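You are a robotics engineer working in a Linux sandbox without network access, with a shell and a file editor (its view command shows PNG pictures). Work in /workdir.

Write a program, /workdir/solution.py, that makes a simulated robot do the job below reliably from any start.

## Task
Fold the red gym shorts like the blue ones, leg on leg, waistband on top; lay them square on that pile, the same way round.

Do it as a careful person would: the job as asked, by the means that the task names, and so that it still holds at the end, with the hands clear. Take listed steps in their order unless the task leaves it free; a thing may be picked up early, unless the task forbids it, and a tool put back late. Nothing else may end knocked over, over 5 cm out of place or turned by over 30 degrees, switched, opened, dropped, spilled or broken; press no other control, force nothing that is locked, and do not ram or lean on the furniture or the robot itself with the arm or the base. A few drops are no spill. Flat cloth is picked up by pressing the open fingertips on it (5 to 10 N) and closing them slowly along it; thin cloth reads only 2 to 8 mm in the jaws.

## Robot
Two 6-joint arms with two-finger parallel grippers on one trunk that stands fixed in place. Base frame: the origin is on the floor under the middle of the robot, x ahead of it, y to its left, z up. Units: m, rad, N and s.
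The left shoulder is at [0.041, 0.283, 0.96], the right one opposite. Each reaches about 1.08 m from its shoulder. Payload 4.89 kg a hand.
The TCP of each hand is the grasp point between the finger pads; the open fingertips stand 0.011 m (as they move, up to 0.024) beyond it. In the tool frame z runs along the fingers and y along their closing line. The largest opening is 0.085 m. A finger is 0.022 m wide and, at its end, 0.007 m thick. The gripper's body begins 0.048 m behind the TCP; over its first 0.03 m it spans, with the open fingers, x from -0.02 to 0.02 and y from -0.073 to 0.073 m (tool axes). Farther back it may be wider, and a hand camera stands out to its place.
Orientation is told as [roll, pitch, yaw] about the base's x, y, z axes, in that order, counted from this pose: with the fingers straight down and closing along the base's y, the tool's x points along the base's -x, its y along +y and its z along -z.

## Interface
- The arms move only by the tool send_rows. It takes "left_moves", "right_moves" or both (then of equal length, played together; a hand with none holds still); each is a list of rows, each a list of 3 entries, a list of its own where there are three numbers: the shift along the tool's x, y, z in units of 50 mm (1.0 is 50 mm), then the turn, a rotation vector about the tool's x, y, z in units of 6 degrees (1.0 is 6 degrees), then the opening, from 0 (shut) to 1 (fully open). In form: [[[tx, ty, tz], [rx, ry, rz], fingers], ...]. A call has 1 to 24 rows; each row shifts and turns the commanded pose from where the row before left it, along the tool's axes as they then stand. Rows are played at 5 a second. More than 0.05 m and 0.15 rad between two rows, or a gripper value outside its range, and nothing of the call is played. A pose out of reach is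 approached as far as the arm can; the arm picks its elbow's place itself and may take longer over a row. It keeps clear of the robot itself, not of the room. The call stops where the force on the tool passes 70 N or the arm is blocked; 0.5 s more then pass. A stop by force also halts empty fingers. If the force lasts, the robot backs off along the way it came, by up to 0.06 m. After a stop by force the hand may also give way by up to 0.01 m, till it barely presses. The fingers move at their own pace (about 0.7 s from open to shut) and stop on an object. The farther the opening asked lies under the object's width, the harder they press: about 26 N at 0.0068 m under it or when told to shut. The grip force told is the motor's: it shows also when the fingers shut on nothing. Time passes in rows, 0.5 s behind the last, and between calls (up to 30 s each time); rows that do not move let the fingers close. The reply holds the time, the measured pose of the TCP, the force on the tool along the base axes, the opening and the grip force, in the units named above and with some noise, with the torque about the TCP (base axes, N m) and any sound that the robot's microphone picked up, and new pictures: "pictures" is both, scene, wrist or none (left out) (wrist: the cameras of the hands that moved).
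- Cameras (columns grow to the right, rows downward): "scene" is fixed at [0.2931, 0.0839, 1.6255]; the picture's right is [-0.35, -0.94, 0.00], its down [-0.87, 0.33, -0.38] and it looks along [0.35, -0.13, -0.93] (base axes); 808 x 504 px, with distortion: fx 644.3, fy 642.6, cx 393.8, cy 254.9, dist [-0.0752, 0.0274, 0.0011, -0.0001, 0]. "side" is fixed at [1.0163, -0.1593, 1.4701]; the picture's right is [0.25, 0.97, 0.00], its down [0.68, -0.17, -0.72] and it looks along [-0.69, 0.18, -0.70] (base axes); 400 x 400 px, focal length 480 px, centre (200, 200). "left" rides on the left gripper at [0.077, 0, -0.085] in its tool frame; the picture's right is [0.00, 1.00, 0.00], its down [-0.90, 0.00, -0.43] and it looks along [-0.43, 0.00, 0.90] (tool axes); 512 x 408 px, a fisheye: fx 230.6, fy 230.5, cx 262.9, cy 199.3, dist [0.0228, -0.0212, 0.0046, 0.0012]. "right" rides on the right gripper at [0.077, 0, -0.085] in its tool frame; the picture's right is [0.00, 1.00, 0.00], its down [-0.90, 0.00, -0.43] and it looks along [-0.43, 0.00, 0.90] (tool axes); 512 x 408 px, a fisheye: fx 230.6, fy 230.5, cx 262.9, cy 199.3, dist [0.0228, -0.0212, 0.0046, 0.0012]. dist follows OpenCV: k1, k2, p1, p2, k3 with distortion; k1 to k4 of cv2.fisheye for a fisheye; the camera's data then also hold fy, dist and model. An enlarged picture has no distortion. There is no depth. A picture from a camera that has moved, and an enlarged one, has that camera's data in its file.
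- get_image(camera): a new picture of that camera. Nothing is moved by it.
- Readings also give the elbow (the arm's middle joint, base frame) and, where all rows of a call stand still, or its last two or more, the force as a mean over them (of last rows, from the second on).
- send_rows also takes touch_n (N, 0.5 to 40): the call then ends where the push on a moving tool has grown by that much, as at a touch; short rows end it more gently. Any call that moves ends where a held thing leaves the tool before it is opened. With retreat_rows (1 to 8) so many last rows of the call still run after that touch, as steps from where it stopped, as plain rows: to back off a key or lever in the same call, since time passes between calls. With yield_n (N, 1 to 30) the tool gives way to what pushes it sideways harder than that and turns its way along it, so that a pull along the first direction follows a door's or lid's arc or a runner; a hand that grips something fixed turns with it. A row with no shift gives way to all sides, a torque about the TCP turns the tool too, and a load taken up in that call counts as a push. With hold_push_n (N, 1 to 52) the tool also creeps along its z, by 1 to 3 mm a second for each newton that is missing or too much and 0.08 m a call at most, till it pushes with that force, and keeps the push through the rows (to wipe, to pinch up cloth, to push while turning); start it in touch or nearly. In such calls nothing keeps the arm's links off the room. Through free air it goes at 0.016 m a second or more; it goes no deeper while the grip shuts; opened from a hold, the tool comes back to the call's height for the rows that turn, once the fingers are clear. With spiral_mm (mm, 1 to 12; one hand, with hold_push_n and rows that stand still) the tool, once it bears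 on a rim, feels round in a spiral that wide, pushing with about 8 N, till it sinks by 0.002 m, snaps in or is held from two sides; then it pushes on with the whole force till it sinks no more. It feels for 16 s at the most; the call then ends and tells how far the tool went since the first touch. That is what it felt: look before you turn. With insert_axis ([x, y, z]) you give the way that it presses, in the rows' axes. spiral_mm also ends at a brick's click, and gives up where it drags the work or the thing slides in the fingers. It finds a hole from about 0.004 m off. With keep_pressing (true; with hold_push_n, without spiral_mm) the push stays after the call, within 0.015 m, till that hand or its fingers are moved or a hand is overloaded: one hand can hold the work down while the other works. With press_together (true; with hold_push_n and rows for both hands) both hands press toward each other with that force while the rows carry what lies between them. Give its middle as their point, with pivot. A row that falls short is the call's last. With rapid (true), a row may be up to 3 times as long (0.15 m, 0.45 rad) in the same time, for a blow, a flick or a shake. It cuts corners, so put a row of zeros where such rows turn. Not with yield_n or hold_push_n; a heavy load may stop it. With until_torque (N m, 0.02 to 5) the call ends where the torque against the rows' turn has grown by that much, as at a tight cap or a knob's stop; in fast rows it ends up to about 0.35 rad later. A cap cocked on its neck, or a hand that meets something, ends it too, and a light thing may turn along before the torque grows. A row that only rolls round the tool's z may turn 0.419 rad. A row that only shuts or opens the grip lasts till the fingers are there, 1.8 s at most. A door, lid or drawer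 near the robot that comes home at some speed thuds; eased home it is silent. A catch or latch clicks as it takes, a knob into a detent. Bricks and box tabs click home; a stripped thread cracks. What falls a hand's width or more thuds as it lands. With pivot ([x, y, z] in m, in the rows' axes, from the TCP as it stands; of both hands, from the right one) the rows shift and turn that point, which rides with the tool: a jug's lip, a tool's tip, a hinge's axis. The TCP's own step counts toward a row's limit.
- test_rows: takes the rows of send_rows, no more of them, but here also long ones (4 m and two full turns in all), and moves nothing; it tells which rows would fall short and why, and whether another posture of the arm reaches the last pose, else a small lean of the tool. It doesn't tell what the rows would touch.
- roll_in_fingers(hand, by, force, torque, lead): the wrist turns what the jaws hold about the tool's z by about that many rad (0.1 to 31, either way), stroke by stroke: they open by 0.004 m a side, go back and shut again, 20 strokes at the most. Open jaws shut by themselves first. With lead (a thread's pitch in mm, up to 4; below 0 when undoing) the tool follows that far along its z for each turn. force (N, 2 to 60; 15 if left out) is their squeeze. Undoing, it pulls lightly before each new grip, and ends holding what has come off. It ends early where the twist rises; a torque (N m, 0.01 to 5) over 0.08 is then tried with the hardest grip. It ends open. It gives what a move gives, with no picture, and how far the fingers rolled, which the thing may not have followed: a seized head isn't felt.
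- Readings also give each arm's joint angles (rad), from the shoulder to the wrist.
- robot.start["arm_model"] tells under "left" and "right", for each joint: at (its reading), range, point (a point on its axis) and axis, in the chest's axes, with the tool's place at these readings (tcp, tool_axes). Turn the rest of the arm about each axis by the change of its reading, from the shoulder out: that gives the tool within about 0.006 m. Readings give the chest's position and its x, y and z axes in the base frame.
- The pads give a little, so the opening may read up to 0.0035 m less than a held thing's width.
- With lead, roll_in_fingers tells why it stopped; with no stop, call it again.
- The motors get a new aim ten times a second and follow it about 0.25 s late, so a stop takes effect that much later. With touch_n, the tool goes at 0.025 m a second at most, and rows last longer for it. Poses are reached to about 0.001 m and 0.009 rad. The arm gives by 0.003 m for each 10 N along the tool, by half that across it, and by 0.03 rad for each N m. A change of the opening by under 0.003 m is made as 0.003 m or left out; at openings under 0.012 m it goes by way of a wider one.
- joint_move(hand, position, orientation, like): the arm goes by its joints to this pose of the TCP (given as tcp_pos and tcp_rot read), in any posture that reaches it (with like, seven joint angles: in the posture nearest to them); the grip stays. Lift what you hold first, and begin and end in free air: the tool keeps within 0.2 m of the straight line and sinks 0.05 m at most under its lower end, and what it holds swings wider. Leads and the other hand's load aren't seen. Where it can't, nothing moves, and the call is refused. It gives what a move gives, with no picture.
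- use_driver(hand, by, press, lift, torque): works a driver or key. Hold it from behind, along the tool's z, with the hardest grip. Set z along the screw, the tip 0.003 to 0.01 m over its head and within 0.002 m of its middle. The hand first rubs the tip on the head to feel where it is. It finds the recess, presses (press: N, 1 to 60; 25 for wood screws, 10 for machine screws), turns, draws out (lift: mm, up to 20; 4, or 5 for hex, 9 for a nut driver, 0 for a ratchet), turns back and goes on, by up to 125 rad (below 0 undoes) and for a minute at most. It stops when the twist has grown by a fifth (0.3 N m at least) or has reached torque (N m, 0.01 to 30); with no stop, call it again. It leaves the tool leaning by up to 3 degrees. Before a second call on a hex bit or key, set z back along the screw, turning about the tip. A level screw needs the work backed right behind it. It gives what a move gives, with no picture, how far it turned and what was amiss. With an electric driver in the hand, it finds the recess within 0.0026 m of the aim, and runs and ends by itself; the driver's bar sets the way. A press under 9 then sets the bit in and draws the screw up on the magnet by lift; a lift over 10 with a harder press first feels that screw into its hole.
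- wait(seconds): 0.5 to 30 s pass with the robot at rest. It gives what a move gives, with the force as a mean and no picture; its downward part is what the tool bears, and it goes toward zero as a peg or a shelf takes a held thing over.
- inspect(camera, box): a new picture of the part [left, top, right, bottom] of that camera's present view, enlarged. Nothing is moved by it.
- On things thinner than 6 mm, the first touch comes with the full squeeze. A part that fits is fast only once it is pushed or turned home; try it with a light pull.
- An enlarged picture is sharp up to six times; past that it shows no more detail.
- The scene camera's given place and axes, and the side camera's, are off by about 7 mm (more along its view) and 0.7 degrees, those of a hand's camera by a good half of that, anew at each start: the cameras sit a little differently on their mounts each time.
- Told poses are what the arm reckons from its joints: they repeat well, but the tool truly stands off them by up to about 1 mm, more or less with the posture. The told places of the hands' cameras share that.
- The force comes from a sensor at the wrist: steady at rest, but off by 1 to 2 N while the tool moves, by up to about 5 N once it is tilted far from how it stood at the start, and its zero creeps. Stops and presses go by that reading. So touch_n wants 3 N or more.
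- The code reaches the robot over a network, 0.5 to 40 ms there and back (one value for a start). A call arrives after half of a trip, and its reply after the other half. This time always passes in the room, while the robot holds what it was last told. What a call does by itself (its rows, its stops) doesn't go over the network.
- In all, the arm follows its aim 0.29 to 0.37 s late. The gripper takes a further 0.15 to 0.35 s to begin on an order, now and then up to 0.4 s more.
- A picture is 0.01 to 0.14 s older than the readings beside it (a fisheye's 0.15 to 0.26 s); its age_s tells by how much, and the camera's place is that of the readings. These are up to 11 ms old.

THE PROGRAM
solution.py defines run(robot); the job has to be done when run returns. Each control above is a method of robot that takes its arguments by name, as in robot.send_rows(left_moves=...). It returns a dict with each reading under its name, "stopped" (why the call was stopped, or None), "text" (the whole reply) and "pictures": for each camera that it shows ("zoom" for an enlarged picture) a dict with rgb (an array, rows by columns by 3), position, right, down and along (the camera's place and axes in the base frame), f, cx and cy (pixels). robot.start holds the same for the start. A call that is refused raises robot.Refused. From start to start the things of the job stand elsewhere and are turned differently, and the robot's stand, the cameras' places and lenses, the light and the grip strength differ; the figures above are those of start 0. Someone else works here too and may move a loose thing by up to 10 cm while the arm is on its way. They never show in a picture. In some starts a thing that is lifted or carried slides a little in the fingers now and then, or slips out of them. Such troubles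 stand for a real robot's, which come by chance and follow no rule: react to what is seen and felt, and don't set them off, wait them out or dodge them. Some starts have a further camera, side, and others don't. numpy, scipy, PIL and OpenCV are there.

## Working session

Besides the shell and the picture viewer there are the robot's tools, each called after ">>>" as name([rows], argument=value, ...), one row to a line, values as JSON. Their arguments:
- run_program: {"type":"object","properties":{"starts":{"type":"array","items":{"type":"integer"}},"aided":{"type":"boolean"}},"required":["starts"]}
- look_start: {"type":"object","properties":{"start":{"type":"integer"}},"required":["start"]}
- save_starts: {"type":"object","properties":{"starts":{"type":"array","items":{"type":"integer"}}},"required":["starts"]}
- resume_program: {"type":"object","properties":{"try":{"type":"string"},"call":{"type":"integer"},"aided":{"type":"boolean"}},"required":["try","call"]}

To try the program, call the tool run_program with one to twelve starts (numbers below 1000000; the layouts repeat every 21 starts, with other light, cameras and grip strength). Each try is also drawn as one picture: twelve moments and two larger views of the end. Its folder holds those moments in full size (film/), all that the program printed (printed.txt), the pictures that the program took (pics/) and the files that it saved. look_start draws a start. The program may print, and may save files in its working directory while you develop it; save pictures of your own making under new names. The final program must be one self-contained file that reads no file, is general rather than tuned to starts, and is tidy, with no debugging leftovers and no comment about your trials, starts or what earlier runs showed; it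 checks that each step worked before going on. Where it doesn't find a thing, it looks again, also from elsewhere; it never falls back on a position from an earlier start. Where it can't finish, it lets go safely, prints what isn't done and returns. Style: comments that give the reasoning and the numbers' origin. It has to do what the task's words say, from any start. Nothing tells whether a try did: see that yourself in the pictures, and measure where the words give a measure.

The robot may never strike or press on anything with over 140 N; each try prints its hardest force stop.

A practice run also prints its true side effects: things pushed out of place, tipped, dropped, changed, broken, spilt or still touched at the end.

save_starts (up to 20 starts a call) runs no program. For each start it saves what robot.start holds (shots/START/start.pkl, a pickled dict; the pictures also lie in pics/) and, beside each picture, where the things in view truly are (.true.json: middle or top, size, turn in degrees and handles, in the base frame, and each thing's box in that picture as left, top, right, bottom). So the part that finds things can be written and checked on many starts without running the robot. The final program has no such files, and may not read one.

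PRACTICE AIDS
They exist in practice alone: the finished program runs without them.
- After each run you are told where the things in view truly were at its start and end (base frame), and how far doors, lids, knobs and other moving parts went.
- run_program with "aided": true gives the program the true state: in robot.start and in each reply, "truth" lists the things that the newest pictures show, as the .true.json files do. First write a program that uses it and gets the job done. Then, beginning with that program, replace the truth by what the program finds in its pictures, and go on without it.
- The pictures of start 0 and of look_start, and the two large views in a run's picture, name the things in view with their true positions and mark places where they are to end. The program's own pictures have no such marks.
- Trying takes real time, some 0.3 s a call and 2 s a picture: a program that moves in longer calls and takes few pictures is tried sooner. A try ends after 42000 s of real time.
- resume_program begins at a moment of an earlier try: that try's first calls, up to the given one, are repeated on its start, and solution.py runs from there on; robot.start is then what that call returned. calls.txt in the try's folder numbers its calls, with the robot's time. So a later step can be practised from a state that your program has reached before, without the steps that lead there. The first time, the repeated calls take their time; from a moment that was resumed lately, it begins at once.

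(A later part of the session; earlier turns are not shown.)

View /tmp/tops040.png

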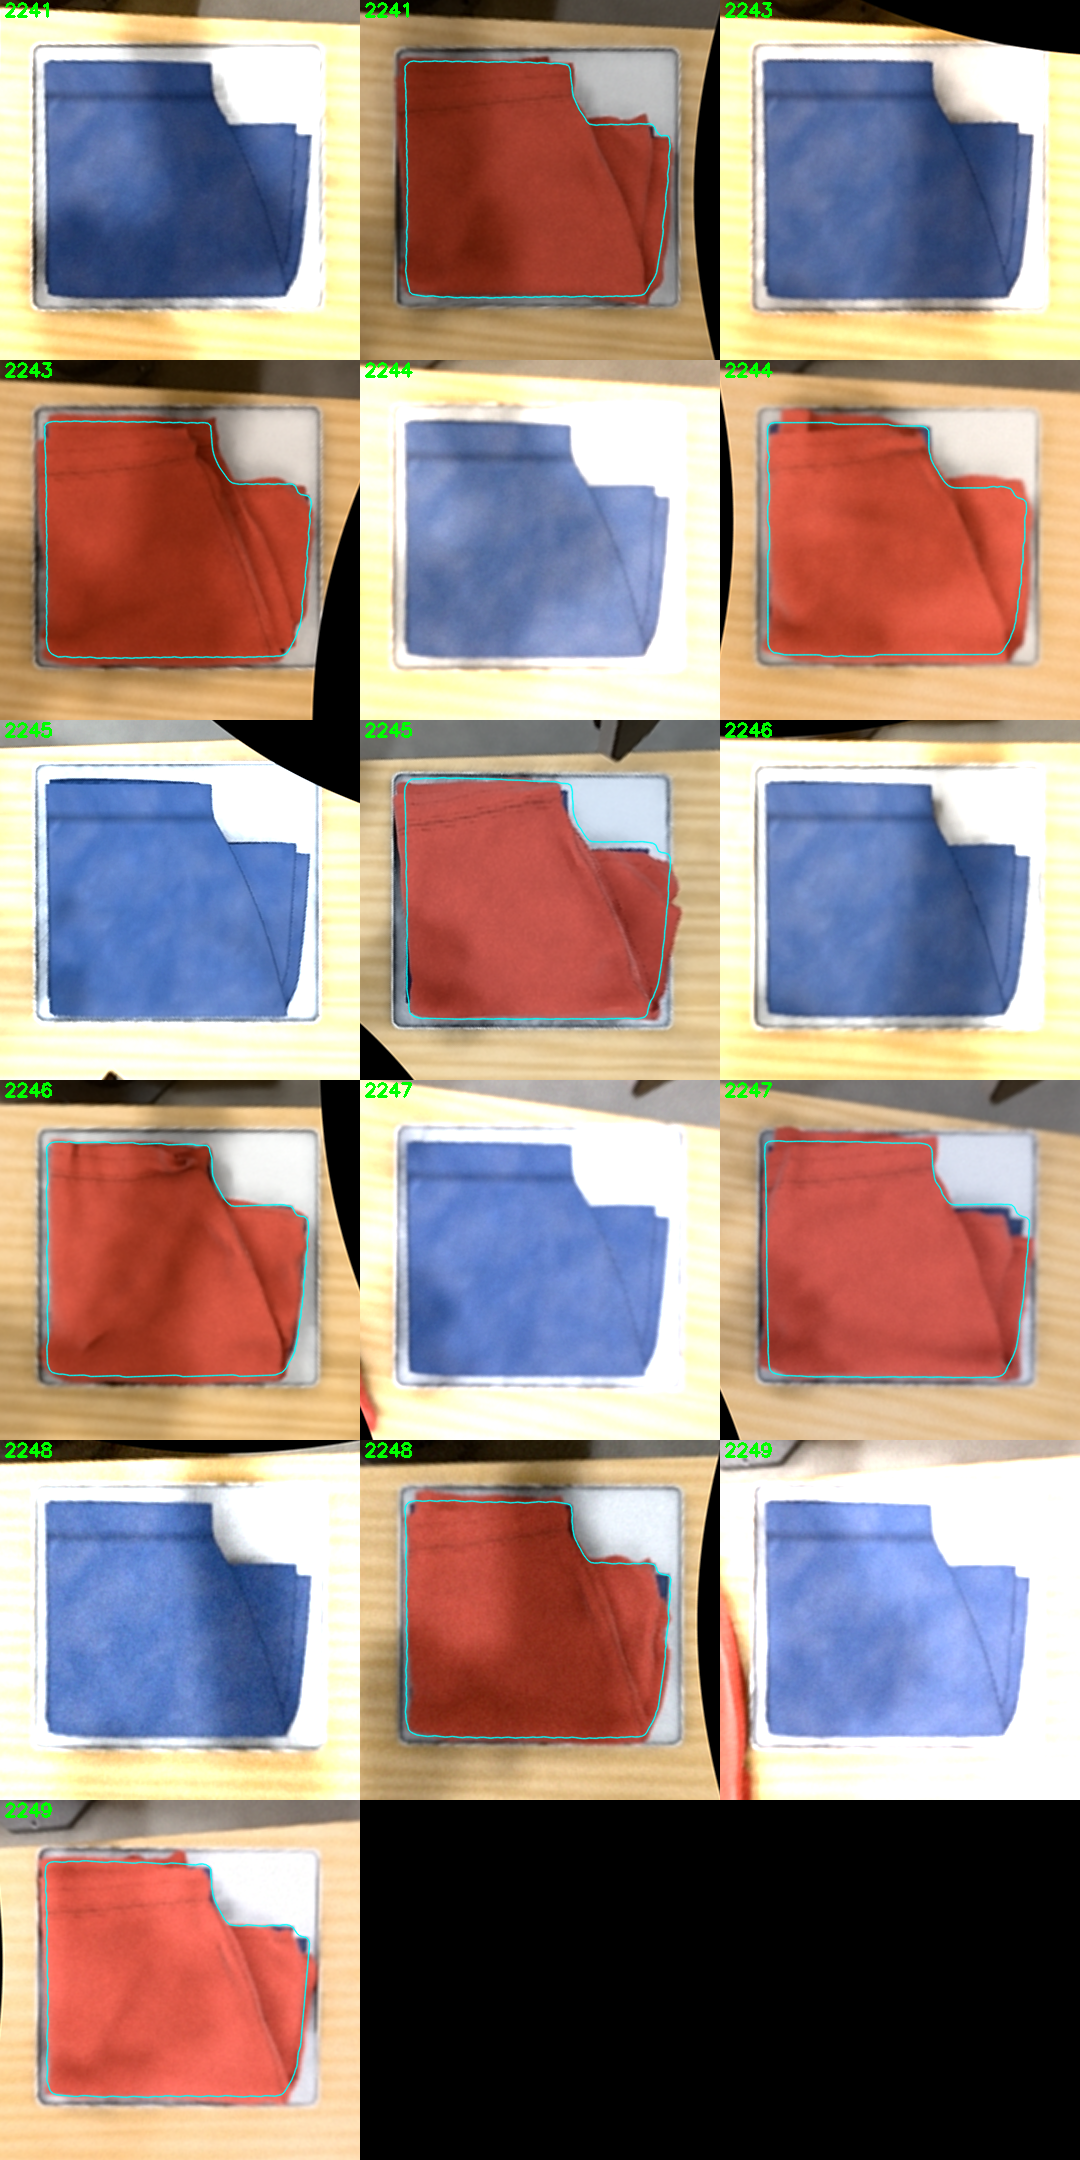

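```bash
cd /workdir; cat dev/tops2.py; python dev/tops2.py 040 2240 2>&1 | tail -8; ls runs/040_start2240/pics | wc -l; ls runs/040_start2240/pics | tail -8; ls runs/040_start2240; tail -12 runs/040_start2240/calls.txt
```

```text
# tops.py run [starts]: top views in the pile's frame: last bare blue, red just laid, red at the very end
import cv2,glob,json,sys,numpy as np
sys.path.insert(0,'/workdir')
import final_v1 as S
from PIL import Image
def cam(p):
    c=json.load(open(p[:-4]+'.json'));c={k:(np.array(v) if isinstance(v,list) else v) for k,v in c.items()};c['rgb']=np.array(Image.open(p).convert('RGB'))
    c['ax']=np.stack([-0.43*c['along']-0.903*c['down'],c['right'],0.903*c['along']-0.43*c['down']],1);c['position']=c['position']+c['ax']@ERR['left' if 'left' in p else 'right'];return c
ERR={}
def calib(ps):
    for h in('left','right'):
        ERR[h]=np.zeros(3);q=[p for p in ps if h in p][2:]
        for k in range(0,4,2):
            cs=[cam(p) for p in q[k:k+2]]
            if S.norm(cs[0]['position']-cs[1]['position'])>0.04 or cs[0]['right']@cs[1]['right']>-0.5: break
            g=S.Grid(cs[0]["position"][:2],0.5,0.002);vs=[S.TopView(c,g,0.77) for c in cs];both=g.depth(vs[0].clear&vs[1].clear);a,b=(S.Patch(v,v.red()) for v in vs)
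            if min(a.area,b.area)<0.005: break
            rim=a.outline[g.sample(both,a.outline)>0.03]
            if len(rim)<60: break
            x=S.least_squares(lambda s:b.inside(rim+s),(0.001,0.001),loss='soft_l1',f_scale=0.002).x
            ERR[h][:2]+=np.linalg.solve(cs[0]['ax'][:2,:2]-cs[1]['ax'][:2,:2],x)
def draw(c,place,side,z,W=360):
    xs=np.linspace(0.07,-0.335,W);ys=np.linspace(0.149*side+0.2025,0.149*side-0.2025,W)
    P=S.placed(np.stack(np.meshgrid(xs,ys,indexing='ij'),-1).reshape(-1,2),place).reshape(W,W,2)
    u,v,_=S.project(c,np.dstack([P,np.full((W,W),z)]))
    return cv2.remap(c['rgb'],u.astype(np.float32),v.astype(np.float32),cv2.INTER_CUBIC)[...,::-1].copy(),lambda q:np.c_[(0.149*side+0.2025-q[:,1]),(0.07-q[:,0])]/0.405*(W-1)
run=int(sys.argv[1]);ims=[]
for d in [f'runs/{run:03d}_start{s}' for s in sys.argv[2:]] or sorted(glob.glob(f'runs/{run:03d}_start*')):
    ps=[p for p in sorted(glob.glob(d+'/pics/*.png')) if 'left' in p or 'right' in p][::-1]
    reds=[];blue=None;calib(ps[::-1]);print({h:(e*1000).round(1) for h,e in ERR.items()})
    for p in ps[:14]:
        c=cam(p);m=c['position'][:2]+c['along'][:2]*(c['position'][2]-0.78)/-c['along'][2]
        g=S.Grid(m,0.6,0.002)
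        v=S.TopView(c,g,0.786);b=S.Patch(v,v.blue())
        if b.area>0.055 and b.area<0.085 and b.whole:
            f={s:S.Fit(b,S.FOLDED*[1,s]) for s in(1,-1)};side=min(f,key=lambda s:f[s].mean)
            if f[side].mean<0.008: blue=(c,b,f[side].place,side,p);break
        v=S.TopView(c,g,0.798);r=S.Patch(v,v.red())
        if r.area>0.05 and r.whole: reds.append((c,r,p))
    if blue is None or not reds: print(d,'no');continue
    c,b,place,side,p=blue;bo=S.unplaced(b.outline,place)
    out=[]
    if '-b' in sys.argv or len(sys.argv)>2:
        im,px=draw(c,place,side,0.786);out.append(np.clip(im*1.6,0,255).astype(np.uint8))
    c2,r,p2=[x for x in reds if S.norm(x[1].middle-b.middle)<0.05][-1];im,px=draw(c2,place,side,0.798);cv2.polylines(im,[np.int32(px(bo)*16)],True,(255,255,0),1,cv2.LINE_AA,4);out.append(im)
    ro=S.unplaced(r.outline,place);bey=np.r_[bo.min(0)-ro.min(0),ro.max(0)-bo.max(0)]
    print(d[-4:],p[-14:],p2[-14:],len(reds),'beyond fold,y-,waist,y+',(bey*1000).round(),'max out %.0f, max in %.0f'%(-b.inside(r.outline).min()*1000,-r.inside(b.outline).min()*1000))
    def g_(x): return b.inside(S.placed(r.outline-r.middle,np.r_[r.middle+x[:2],x[2]]))
    x=S.least_squares(g_,[0.001,0.001,0.001],loss='soft_l1',f_scale=0.003,x_scale=(1,1,5)).x
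    gg=-g_(x);w=S.unplaced(r.outline[np.argmax(gg)],place)*[1,side];w2=S.unplaced(r.outline[np.argmin(b.inside(r.outline))],place)*[1,side]
    print('   >>',d[-4:],'shift',(x[:2]*1000).round(),'turn %.1f deg'%np.degrees(x[2]),'size',((bey[:2]+bey[2:])*1000).round(),'own-shape stick-out %.0f'%(gg.max()*1000),'at',(w*1000).round(),'| past blue %.0f'%(-b.inside(r.outline).min()*1000),'at',(w2*1000).round())
    if False:
        c3,r3,_=reds[0];f=S.Fit(r3,S.FOLDED*[1,side]);out.append(draw(c3,f.place,side,0.798)[0])
    for im in out: cv2.putText(im,d.split('start')[1],(4,16),0,0.6,(0,255,0),2)
    ims+=out
n=3 if len(sys.argv)>2 else 4
ims+=[ims[0]*0]*(-len(ims)%n)
cv2.imwrite('/tmp/a.png',np.vstack([np.hstack(ims[i:i+n]) for i in range(0,len(ims),n)]))
{'left': array([-3.6,  0.4,  0. ]), 'right': array([ 1.4, -0.2,  0. ])}
runs/040_start2240 no
Traceback (most recent call last):
  File "/workdir/dev/tops2.py", line 57, in <module>
    ims+=[ims[0]*0]*(-len(ims)%n)
          ~~~^^^
IndexError: list index out of range
274
960_right.json
960_right.png
972_right.json
972_right.png
984_right.json
984_right.png
994_right.json
994_right.png
calls.txt
film
film.png
pics
printed.txt
solution.py
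1021 2821.3 s send_rows
1022 2822.8 s send_rows
1023 2826.2 s send_rows
1024 2826.2 s get_image
1025 2827.9 s send_rows
1026 2829.4 s send_rows
1027 2832.0 s send_rows
1028 2837.4 s send_rows
1029 2839.3 s send_rows
1030 2841.5 s send_rows
1031 2841.5 s get_image
1032 2843.8 s send_rows
```

View /workdir/runs/040_start2240/film.png

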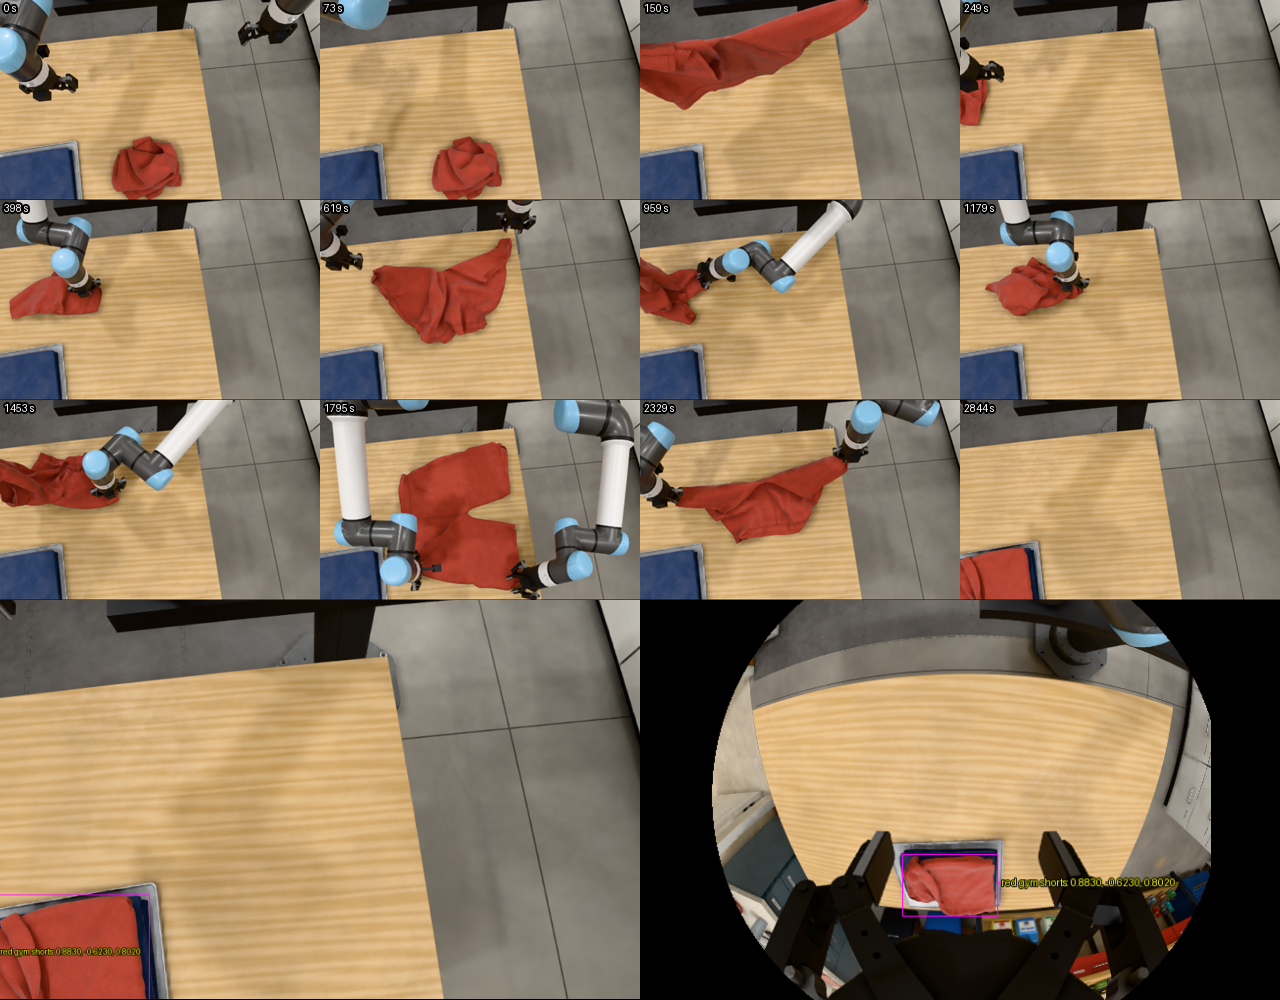

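View /workdir/runs/040_start2242/film.png

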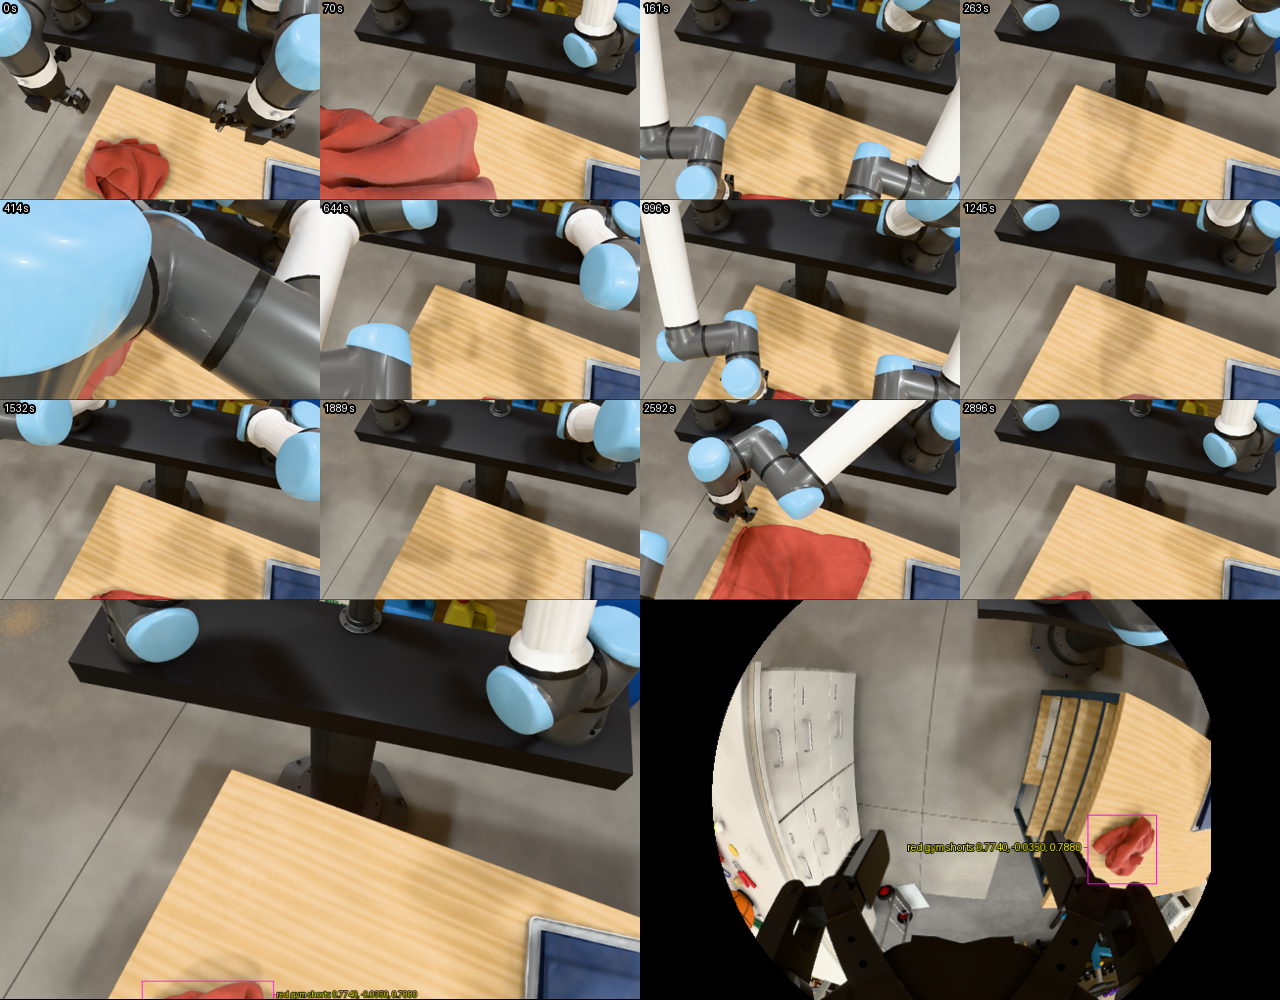

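```bash
cd /workdir; sed -i "s|sorted(glob.glob(d+'/pics/\*.png'))|sorted(glob.glob(d+'/pics/*.png'),key=lambda p:int(p.split('/')[-1].split('_')[0]))|" dev/tops2.py; python dev/tops2.py 040 2240 2>&1 | tail -4; ls runs/040_start2240/pics/*.png | xargs -n1 basename | sort -n | tail -12 | tr '\n' ' '
```

```text
{'left': array([-3.6,  0.4,  0. ]), 'right': array([ 1.4, -0.2,  0. ])}
2240 1082_right.png 1094_right.png 3 beyond fold,y-,waist,y+ [ 7. -6. 11.  1.] max out 15, max in 19
   >> 2240 shift [ 2. -2.] turn -0.7 deg size [18. -4.] own-shape stick-out 15 at [-56. 223.] | past blue 15 at [-56. 223.]
1025_left.png 1037_right.png 1048_right.png 1061_right.png 1066_right.png 1067_left.png 1072_right.png 1074_right.png 1082_right.png 1084_right.png 1094_right.png 1101_right.png 
```

View /tmp/a.png

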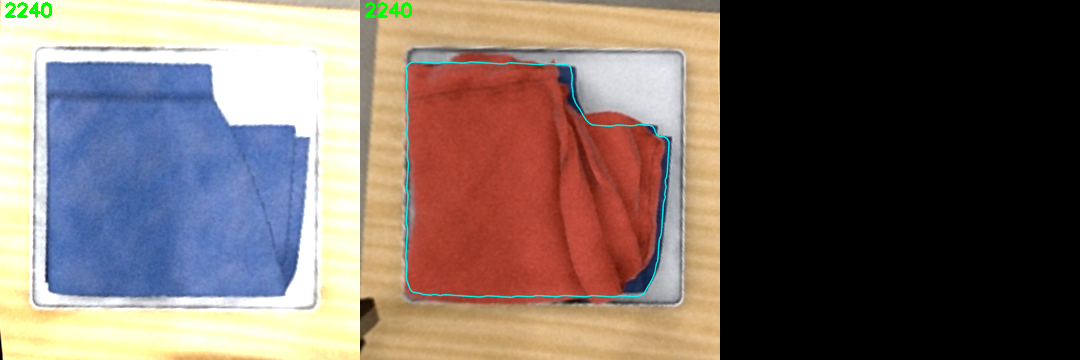

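```bash
cd /workdir; sed -n 1,330p src/c_open.py
```

```text
# ---------------------------------------------------------------- where to work

HANG = 0.72  # the longest way through the cloth, corner to corner
DRAG = 0.03  # cloth is laid down this far short of its place and drawn on, which pulls it straight
# Lowered plumb, cloth buckles and tucks its lower edge in. So it is swung out first, as one spreads a
# tablecloth: the back stroke takes 0.4 s, near half the hanging shorts' period, and they land slanting.
SWING, SWING_SPEED, SWING_END = 0.27, 0.65, -0.41
UPSIDE_DOWN = np.array([(0, 0.3), (0, -0.3), (-0.43, -0.2), (-0.43, 0.2)])  # the shorts as laid by their hems
# The side seam bulges. Held at these two points, only 12 mm of it lie beyond the line between the hands.
SEAM_GRIPS = np.array([(-0.085, 0.217), (-0.41, 0.29)])
CROSS_GRIPS = np.array([(-FLAP, 0.02), (-FLAP, HIP - 0.02)])  # the ends of the cross fold
TAUT = 0.004  # the hands part by this much on lifting that fold, so that it does not sag
PULLS = (0.0, 0.08, 0.16, 0.24)  # how far the shorts may be drawn aside by that seam before it is folded over
SLIDE_GRIPS = np.array([(-0.11, 0.11), (-0.36, 0.16)])  # the middles of the halved shorts' upper and lower part


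class Planner:
    """Chooses places on the table where the cloth has room and both hands can do the next steps."""

    def __init__(self, bench):
        self.bench = bench

    def places(self, step, turns):
        points = self.bench.map.points()[::step, ::step].reshape(-1, 2)
        near = np.minimum(*(self.bench.spare(hand, points) for hand in HANDS)) > -0.3
        points = points[near & (self.bench.on_table(points) > 0.01)]
        return np.c_[np.repeat(points, turns, 0), np.tile(np.arange(turns) * 2 * np.pi / turns, len(points))]

    def grip_costs(self, places, stops, roughly=False):
        """The cost of taking two points of the cloth through stops of (points, height, slant): with
        the left hand at the first point, and with the right hand there."""
        costs = np.zeros((2, len(places)))
        for points, height, slant in stops:
            one, other = placed(points[0], places), placed(points[1], places)
            room = np.array([self.bench.duet(*pair, height, slant, roughly) for pair in ((one, other), (other, one))])
            costs += lack(room, 0.06) + 10 * lack(room, 0.01)
        return costs

    def lying_cost(self, shape, places, pushed=None):
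        room = self.bench.room(placed(np.vstack([shape, resampled(shape, 0.1)]), places), pushed).min(1)
        return lack(room, 0.07) + 10 * lack(room, 0.025)

    @staticmethod
    def best(places, cost):
        """The place of least cost; a rough cost first sorts out the hopeless ones."""
        places = places[np.argsort(cost(places, True))[:1500]]
        costs = cost(places, False)
        return places[np.argmin(costs)], costs.min()

    def trail(self, holder, taker, length):
        """Where one hand draws the hanging cloth out (from the origin along x), for the taker to reach its tail."""
        bench, places = self.bench, self.places(3, 36)
        tail, end = places[:, :2], placed((length, 0), places)
        cost = lack(bench.room(placed([(0, 0), (0.15, 0), (0.3, 0)], places)), 0.2).sum(1)
        cost += lack(bench.room(end), 0.18 if taker == holder else 0.1)
        cost += 20 * (lack(bench.spare(holder, tail, HANG, 1.0), 0.03) + lack(bench.spare(holder, end, 0.3), 0.03))
        cost += 5 * lack(bench.spare(taker, placed([(0, 0), (0.15, 0)], places)), 0.13).sum(1)
        cost += 0.001 * norm(tail - bench.body.pose(holder)[:2])
        cost += sum(lack(SIDE[holder] * point[:, 1], -0.15) for point in (tail, end))  # clear of the resting arm
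        if taker != holder:
            cost += 0.1 * lack(SIDE[holder] * np.sin(places[:, 2]), 0.5)
        return places[np.argmin(cost)]

    def spread(self, span, shape, later, pushed=None):
        """Where two hands that far apart lay the cloth down (moving along x, up to the origin), the
        sign of y on which the left hand is, and the cost."""
        ends = np.array([(0, span / 2), (0, -span / 2)])
        stops = [(ends + [SWING_END, 0], LENGTH + 0.05, 0.9), (ends - [0.15, 0], 0.12, 0.7), (ends, 0, 0.55)]

        def cost(places, roughly):
            landing = self.bench.off_tray(placed([(-LENGTH - 0.08, y) for y in (-0.25, 0, 0.25)], places), pushed)
            return (self.lying_cost(shape, places, pushed) + lack(landing.min(1), 0.0)
                    + self.grip_costs(places, stops, roughly).min(0) + later(places, roughly))

        place, least = self.best(self.places(3, 48), cost)
        print("spread plan", place.round(3), round(least, 4), "room", self.bench.room(placed(shape, place), pushed).min().round(3))  # DEV
        return place, (1, -1)[np.argmin(self.grip_costs(place[None], stops))], least

    def by_corners(self, pushed=None):
        def later(places, roughly):
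            return self.grip_costs(places, [([(-0.38, WAIST), (-0.38, -WAIST)], 0, 0.0)], roughly).min(0)

        return self.spread(0.58, UPSIDE_DOWN, later, pushed)

    def by_waist(self, pushed=None):
        def later(places, roughly):
            askew = np.abs(wrap(places[:, 2] - self.bench.pile[2]))
            return self.fold_costs(places, pushed, roughly).min((0, 1)) + 0.1 * lack(2.0, askew)

        return self.spread(2 * WAIST - 0.03, OPEN, later, pushed)

    def fold_costs(self, places, pushed=None, roughly=False):
        """The cost of folding the shorts leg on leg at these places, for each of PULLS and either
        order of the hands."""
        mirror, lay_at, costs = [1, self.bench.side], self.tray_for_laying(0.0), []
        seam = SEAM_GRIPS * mirror * [1, -1]
        first = self.grip_costs(places, [(seam, 0, 0.45)], roughly)
        for pull in PULLS:
            pulled = np.c_[placed((0, -pull * self.bench.side), places), places[:, 2]]
            stops = [(seam, 0, 0.65), (seam * [1, 0], 0.25, 0.8), ((SEAM_GRIPS - [0, 0.04]) * mirror, 0, 0.5)]
            # What is amiss for the last step costs no more than sliding the halved shorts does.
            last = np.minimum(self.cross_cost(pulled, lay_at, lay_at, roughly), 0.003)
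            lying = self.lying_cost(HALF * mirror, pulled, pushed)
            costs.append(first + self.grip_costs(pulled, stops, roughly) + 0.3 * lying + last + 0.01 * pull)
        return np.array(costs)

    @cached_property
    def tray_stops(self):
        """How far the tray may be pushed either way: on the table, and with a hand still able to get behind it."""
        bench, stops = self.bench, [0.0]
        for pushed in np.outer(np.arange(2, 50, 2) / 100, (1, -1)).ravel():
            home, there = bench.tray_middle(0.0), bench.tray_middle(pushed)
            corners = placed([(x, np.sign(pushed) * TRAY[1]) for x in (-0.11, 0.11)], np.r_[there, bench.pile[2]])
            if bench.on_table(corners).min() > 0 and bench.can_push(home, there) and bench.can_push(there, home):
                stops.append(pushed)
        return np.array(stops)

    def tray_aside(self, cloth):
        """Where the tray stands while the shorts are opened: where it is, unless that cramps the work."""
        bench, later = self.bench, self.bench.tray_middle(self.tray_for_laying(0.0) + 0.001)
        stops = [at for at in self.tray_stops
                 if at == 0 or (abs(at) < 0.33 and bench.can_push(bench.tray_middle(at), later))]
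        far = max(stops, key=lambda pushed: bench.off_tray(cloth.middle, pushed))
        costs = {at: self.by_waist(at)[2] + 0.5 * self.by_corners(at)[2] + 0.002 * (at != 0) + 0.005 * abs(at)
                 for at in {0.0, far / 2, far}}
        return min(costs, key=costs.get)

    def cross_hands(self):
        """The hands for the cross fold's ends at the crotch and at the side seam, as the pile lies."""
        crotch, seam = placed(CROSS_GRIPS * [1, self.bench.side], self.bench.pile)
        return HANDS if abs(skew_of({"left": crotch, "right": seam}) - angle_of(crotch)) < np.pi / 2 else HANDS[::-1]

    def tray_for_laying(self, wish, slant=0.7):
        """The tray's stop nearest to the wish at which both hands reach over the pile."""
        bench, stops = self.bench, self.tray_stops
        piles = bench.pile + np.outer(stops - bench.pushed, np.r_[left_of(along(bench.pile[2])), 0])
        cost = 0.001 * np.abs(stops - wish)
        for hand, grip in zip(self.cross_hands(), CROSS_GRIPS * [1, bench.side]):
            for back, *pose in ((0.02, 0.05, slant), (FLAP + DRAG, FLAP + 0.07, 1.0)):
                cost += lack(bench.spare(hand, placed(grip + [back, 0], piles), *pose), 0.005)
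        return stops[np.argmin(cost)]

    def cross_cost(self, places, pushed, lay_at, roughly):
        """The cost of taking the halved shorts up at these places, the tray being pushed on to lay_at first."""
        mirror = [1, self.bench.side]
        grips = self.grip_costs(places, [(CROSS_GRIPS * mirror, 0, 0.3)], roughly)[HANDS.index(self.cross_hands()[0])]
        return grips + np.maximum(*(self.lying_cost(HALF * mirror, places, stop) for stop in (pushed, lay_at)))

    def way_is_free(self, cloth, pushed, nudge=0.01):
        """Whether the tray can go there without more than nudging the shorts; if they lie on it, they go along."""
        bench = self.bench
        gaps = [bench.off_tray(cloth.outline, stop).min() for stop in np.linspace(bench.pushed, pushed, 10)]
        return bench.off_tray(cloth.middle) < 0 or min(gaps) >= min(gaps[0], -nudge)

    def for_laying(self, cloth, now):
        """Where to slide the halved shorts (None: they can stay) and where to push the tray."""
        bench, grips, plans = self.bench, SLIDE_GRIPS * [1, self.bench.side], []
        easy, strained = self.tray_for_laying(0.0), self.tray_for_laying(0.0, 0.95)
        stops = {strained: 0.1 * abs(easy - strained), easy: 0.0, self.tray_for_laying(bench.pushed): 0.0}
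        for lay_at in stops:
            def cost(places, roughly):
                slide = sum(self.grip_costs(at, [(grips, 0, 0.6)], roughly) for at in (now[None], places)).min(0)
                way = norm(placed(grips, places) - placed(grips, now)).mean(1)
                return self.cross_cost(places, bench.pushed, lay_at, roughly) + slide + 0.005 + 0.02 * way

            if self.way_is_free(cloth, lay_at):
                plans.append((None, self.cross_cost(now[None], bench.pushed, lay_at, False)[0], lay_at))
            plans.append((*self.best(self.places(3, 48), cost), lay_at))
        print("lay plans", [(p if p is None else p.round(2), float(round(c, 4)), float(a)) for p, c, a in plans])  # DEV
        place, _, lay_at = min(plans, key=lambda plan: plan[1] + stops[plan[2]] + 0.003 * (plan[2] != 0))
        return place, lay_at


# ---------------------------------------------------------------- the job

ROUND = 400  # seconds from a heap to the pile, with some steps done twice
FUSS = 3 * ROUND  # for that long, a slight flaw is reason enough to begin again
PATIENCE = 7 * ROUND  # after that long the shorts are not shaken out anew


class Job:
    """Opens the shorts out, folds them leg on leg, then folds them across in the air and lays them
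    on the pile. Each step is chosen from what the last one left on the table."""

    def __init__(self, robot):
        self.bench = Bench(robot)
        self.body, self.planner = self.bench.body, Planner(self.bench)
        self.cloth = None  # the red patch as last seen
        self.state = "heap"  # or what the last step made of it: "spread", "open", "halved", "done"
        self.place = None  # where that step left it
        self.aside = 0.0  # how far the tray is to be pushed while the shorts are opened
        self.setbacks = 0  # in a row
        self.count = Counter()  # how often a step has been done

    def do(self):
        heap = self.bench.survey()
        for hand in HANDS:
            self.bench.calibrate(hand, heap.middle)
        self.bench.look_at_pile()
        self.aside = self.planner.tray_aside(self.look(heap.outline))
        while self.state != "done":
            if self.body.reading["t"] > PATIENCE + ROUND * (self.state != "heap"):
                raise Failed("the shorts would not come out neatly folded")
            try:
                print("STEP", self.state, self.body.reading["t"])  # DEV
                self.step()
                self.setbacks = 0
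            except Setback as setback:
                print(f"Going back a step: {setback}.")
                self.setbacks += 1
                if self.setbacks > 1:
                    self.state = "heap"
                if not self.holders():
                    self.look(self.cloth.outline, 0.15)

    def step(self):
        if self.holders() or self.state == "heap":
            return self.shake_out()
        if self.state == "halved":
            return self.lay_on_pile()
        fit = Fit(self.cloth, OPEN)
        print("seen", fit.place.round(3), np.round([fit.cover, fit.mean, fit.worst], 3))  # DEV
        if fit.mean < 0.02:  # open shorts differ from their cut by 4 to 12 mm on average, doubled ones by 30 or more
            return self.go_on_from_open(fit)
        # Spread by two corners they cover over half their area; less means that a leg is twisted.
        if self.state != "spread" or fit.cover < 0.52:
            return self.shake_out()
        waist = trailing_waist(self.cloth, self.place)
        if waist is not None:
            return self.spread_by_waist(waist)
        self.count["tail"] += 1
        return self.spread_by_tail() if self.count["tail"] % 4 else self.shake_out()

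    def go_on_from_open(self, fit):
        """Fold the shorts if they lie smooth. Else hang them again, by the waist and by the legs in turn,
        and always by the legs if the waist is turned in (its corners are rounded by 0.02 m anyway).
        A pleat that outlasts four hangings by the waist is shaken out, or put up with if time is short."""
        within = 0.033 + 0.005 * max(self.count["waist"] - 1, 0)
        turned_in = -self.cloth.inside(fit.at(np.linspace((0, -WAIST), (0, WAIST), 9))).min()
        print("waist", turned_in.round(3))  # DEV
        hung_twice = self.state == "open" and self.count["waist"] % 2 == 0
        if turned_in > within or (hung_twice and fit.worst > within):
            if self.count["waist"] >= 4 and self.has_time():
                return self.shake_out()
            return self.spread_by_corners(*(fit.corner((-LENGTH, y * HEM), (-1, y)) for y in (1, -1)))
        if self.state != "open" or fit.worst > within:
            return self.spread_by_waist([fit.corner((0, y * WAIST), (1, 0.7 * y)) for y in (-1, 1)])
        self.count["waist"] = 0
        return self.fold_legs(fit)

    def has_time(self):
        return self.body.reading["t"] < FUSS

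    def holders(self):
        return [hand for hand in HANDS if self.body.holds(hand)]

    def look(self, points, margin=0.05, height=0.004):
        self.cloth = self.bench.find(TopView.red, points, margin, height)
        return self.cloth

    # ---- holding and carrying

    def take(self, tries, turn=None, **manner):
        """Pinch the cloth. Each try is an opening and, for each hand, a point and a closing angle;
        only hands that have missed so far make the next try."""
        for opening, grips in tries:
            grips = {hand: grip for hand, grip in grips.items() if not self.body.holds(hand)}
            points, closing = ({hand: grip[k] for hand, grip in grips.items()} for k in (0, 1))
            if all(map(self.pinchable, points.values())):
                if self.bench.pinch(self.bench.stance(points, closing, turn), opening, **manner):
                    return
        holding = [hand for hand in tries[0][1] if self.body.holds(hand)]
        if holding:
            self.bench.let_go(holding)
        raise Setback("the fingers did not get hold of the cloth")

    def pinchable(self, points):
        """Whether both fingertips would stand on the table or on the pile, and not astride the tray's rim."""
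        return (self.bench.on_table(points) > 0.012) & (np.abs(self.bench.off_tray(points) + 0.01) > 0.035)

    def corner_tries(self, corners):
        """Closing along each corner's bisector, then wider, then wider and across it."""
        inward = {hand: self.cloth.inward(corner) for hand, corner in corners.items()}
        return [(opening, {hand: (corner + (opening / 2 + 0.012) * inward[hand], angle_of(inward[hand]) + turn)
                           for hand, corner in corners.items()})
                for opening, turn in ((PINCH_OPENING, 0.0), (0.06, 0.0), (0.06, np.pi / 2))]

    def carry(self, *stops, **options):
        """Move the hands that hold the cloth through these stops, and make sure they still hold it."""
        U = max(self.bench.clear_of_tray(p)[2] - p[2] for stop in stops for p in stop.values()); U > 1e-4 and print("RAISED", __import__("traceback").extract_stack()[-2].name, round(U, 3))  # DEV
        stops = [{hand: self.bench.clear_of_tray(pose) for hand, pose in stop.items()} for stop in stops]
        self.state, ways = "heap", {hand: [stop[hand] for stop in stops] for hand in stops[0]}
        if self.bench.clash(ways):
            P = self.body.trace(ways); print("CLASH", [x.name for x in __import__("traceback").extract_stack()[-4:]], *[p[::6].round(2) for p in P.values()], len(P) == 2 and self.body.gap(**P)[::6].round(3))  # DEV
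            raise Setback("the arms are in each other's way")
        self.body.move(ways, **options)
        if not all(self.body.holds(hand) for hand in ways):
            raise Setback("the cloth slipped out of the fingers")
        if "touch_n" not in options and not self.bench.arrived(stops[-1]):
            raise Setback("the hands did not get to their goal")

    @staticmethod
    def abreast(place, side, span, x):
        return {hand: placed((x, side * SIDE[hand] * span / 2), place) for hand in HANDS}

    def over(self, points, height, lean=(0.0, 0.0)):
        """Both hands' poses over these points, turned as the line between them turns."""
        now = {hand: self.body.pose(hand) for hand in HANDS}
        turn = skew_of(points) - skew_of(now)
        return {hand: pose_at(points[hand], self.bench.top + height, now[hand][3] + turn, lean) for hand in HANDS}

    def wrist_turns(self, start, end):
        """How far each wrist rolls while the hands carry the cloth from one pair of points to the other."""
        turn = skew_of(end) - skew_of(start)
        return {hand: turn + arm.swivel(start[hand]) - arm.swivel(end[hand]) for hand, arm in self.body.arm.items()}

    def span(self):
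        return norm(self.body.pose("left")[:3] - self.body.pose("right")[:3])

    def hang(self, end, height):
        """Lift the cloth and bring the hands over these points. The line between them turns on the
        way without going slack."""
        now, stops = {hand: self.body.pose(hand)[:2] for hand in HANDS}, []
        for share in np.linspace(0, 1, 7):
            middle = (1 - share) * sum(now.values()) / 2 + share * sum(end.values()) / 2
            skew = (1 - share) * skew_of(now) + share * skew_of(end)
            half = norm(end["left"] - end["right"]) / 2 * along(np.pi / 2 + skew)
            stops.append(self.over({hand: middle + SIDE[hand] * half for hand in HANDS}, height))
```

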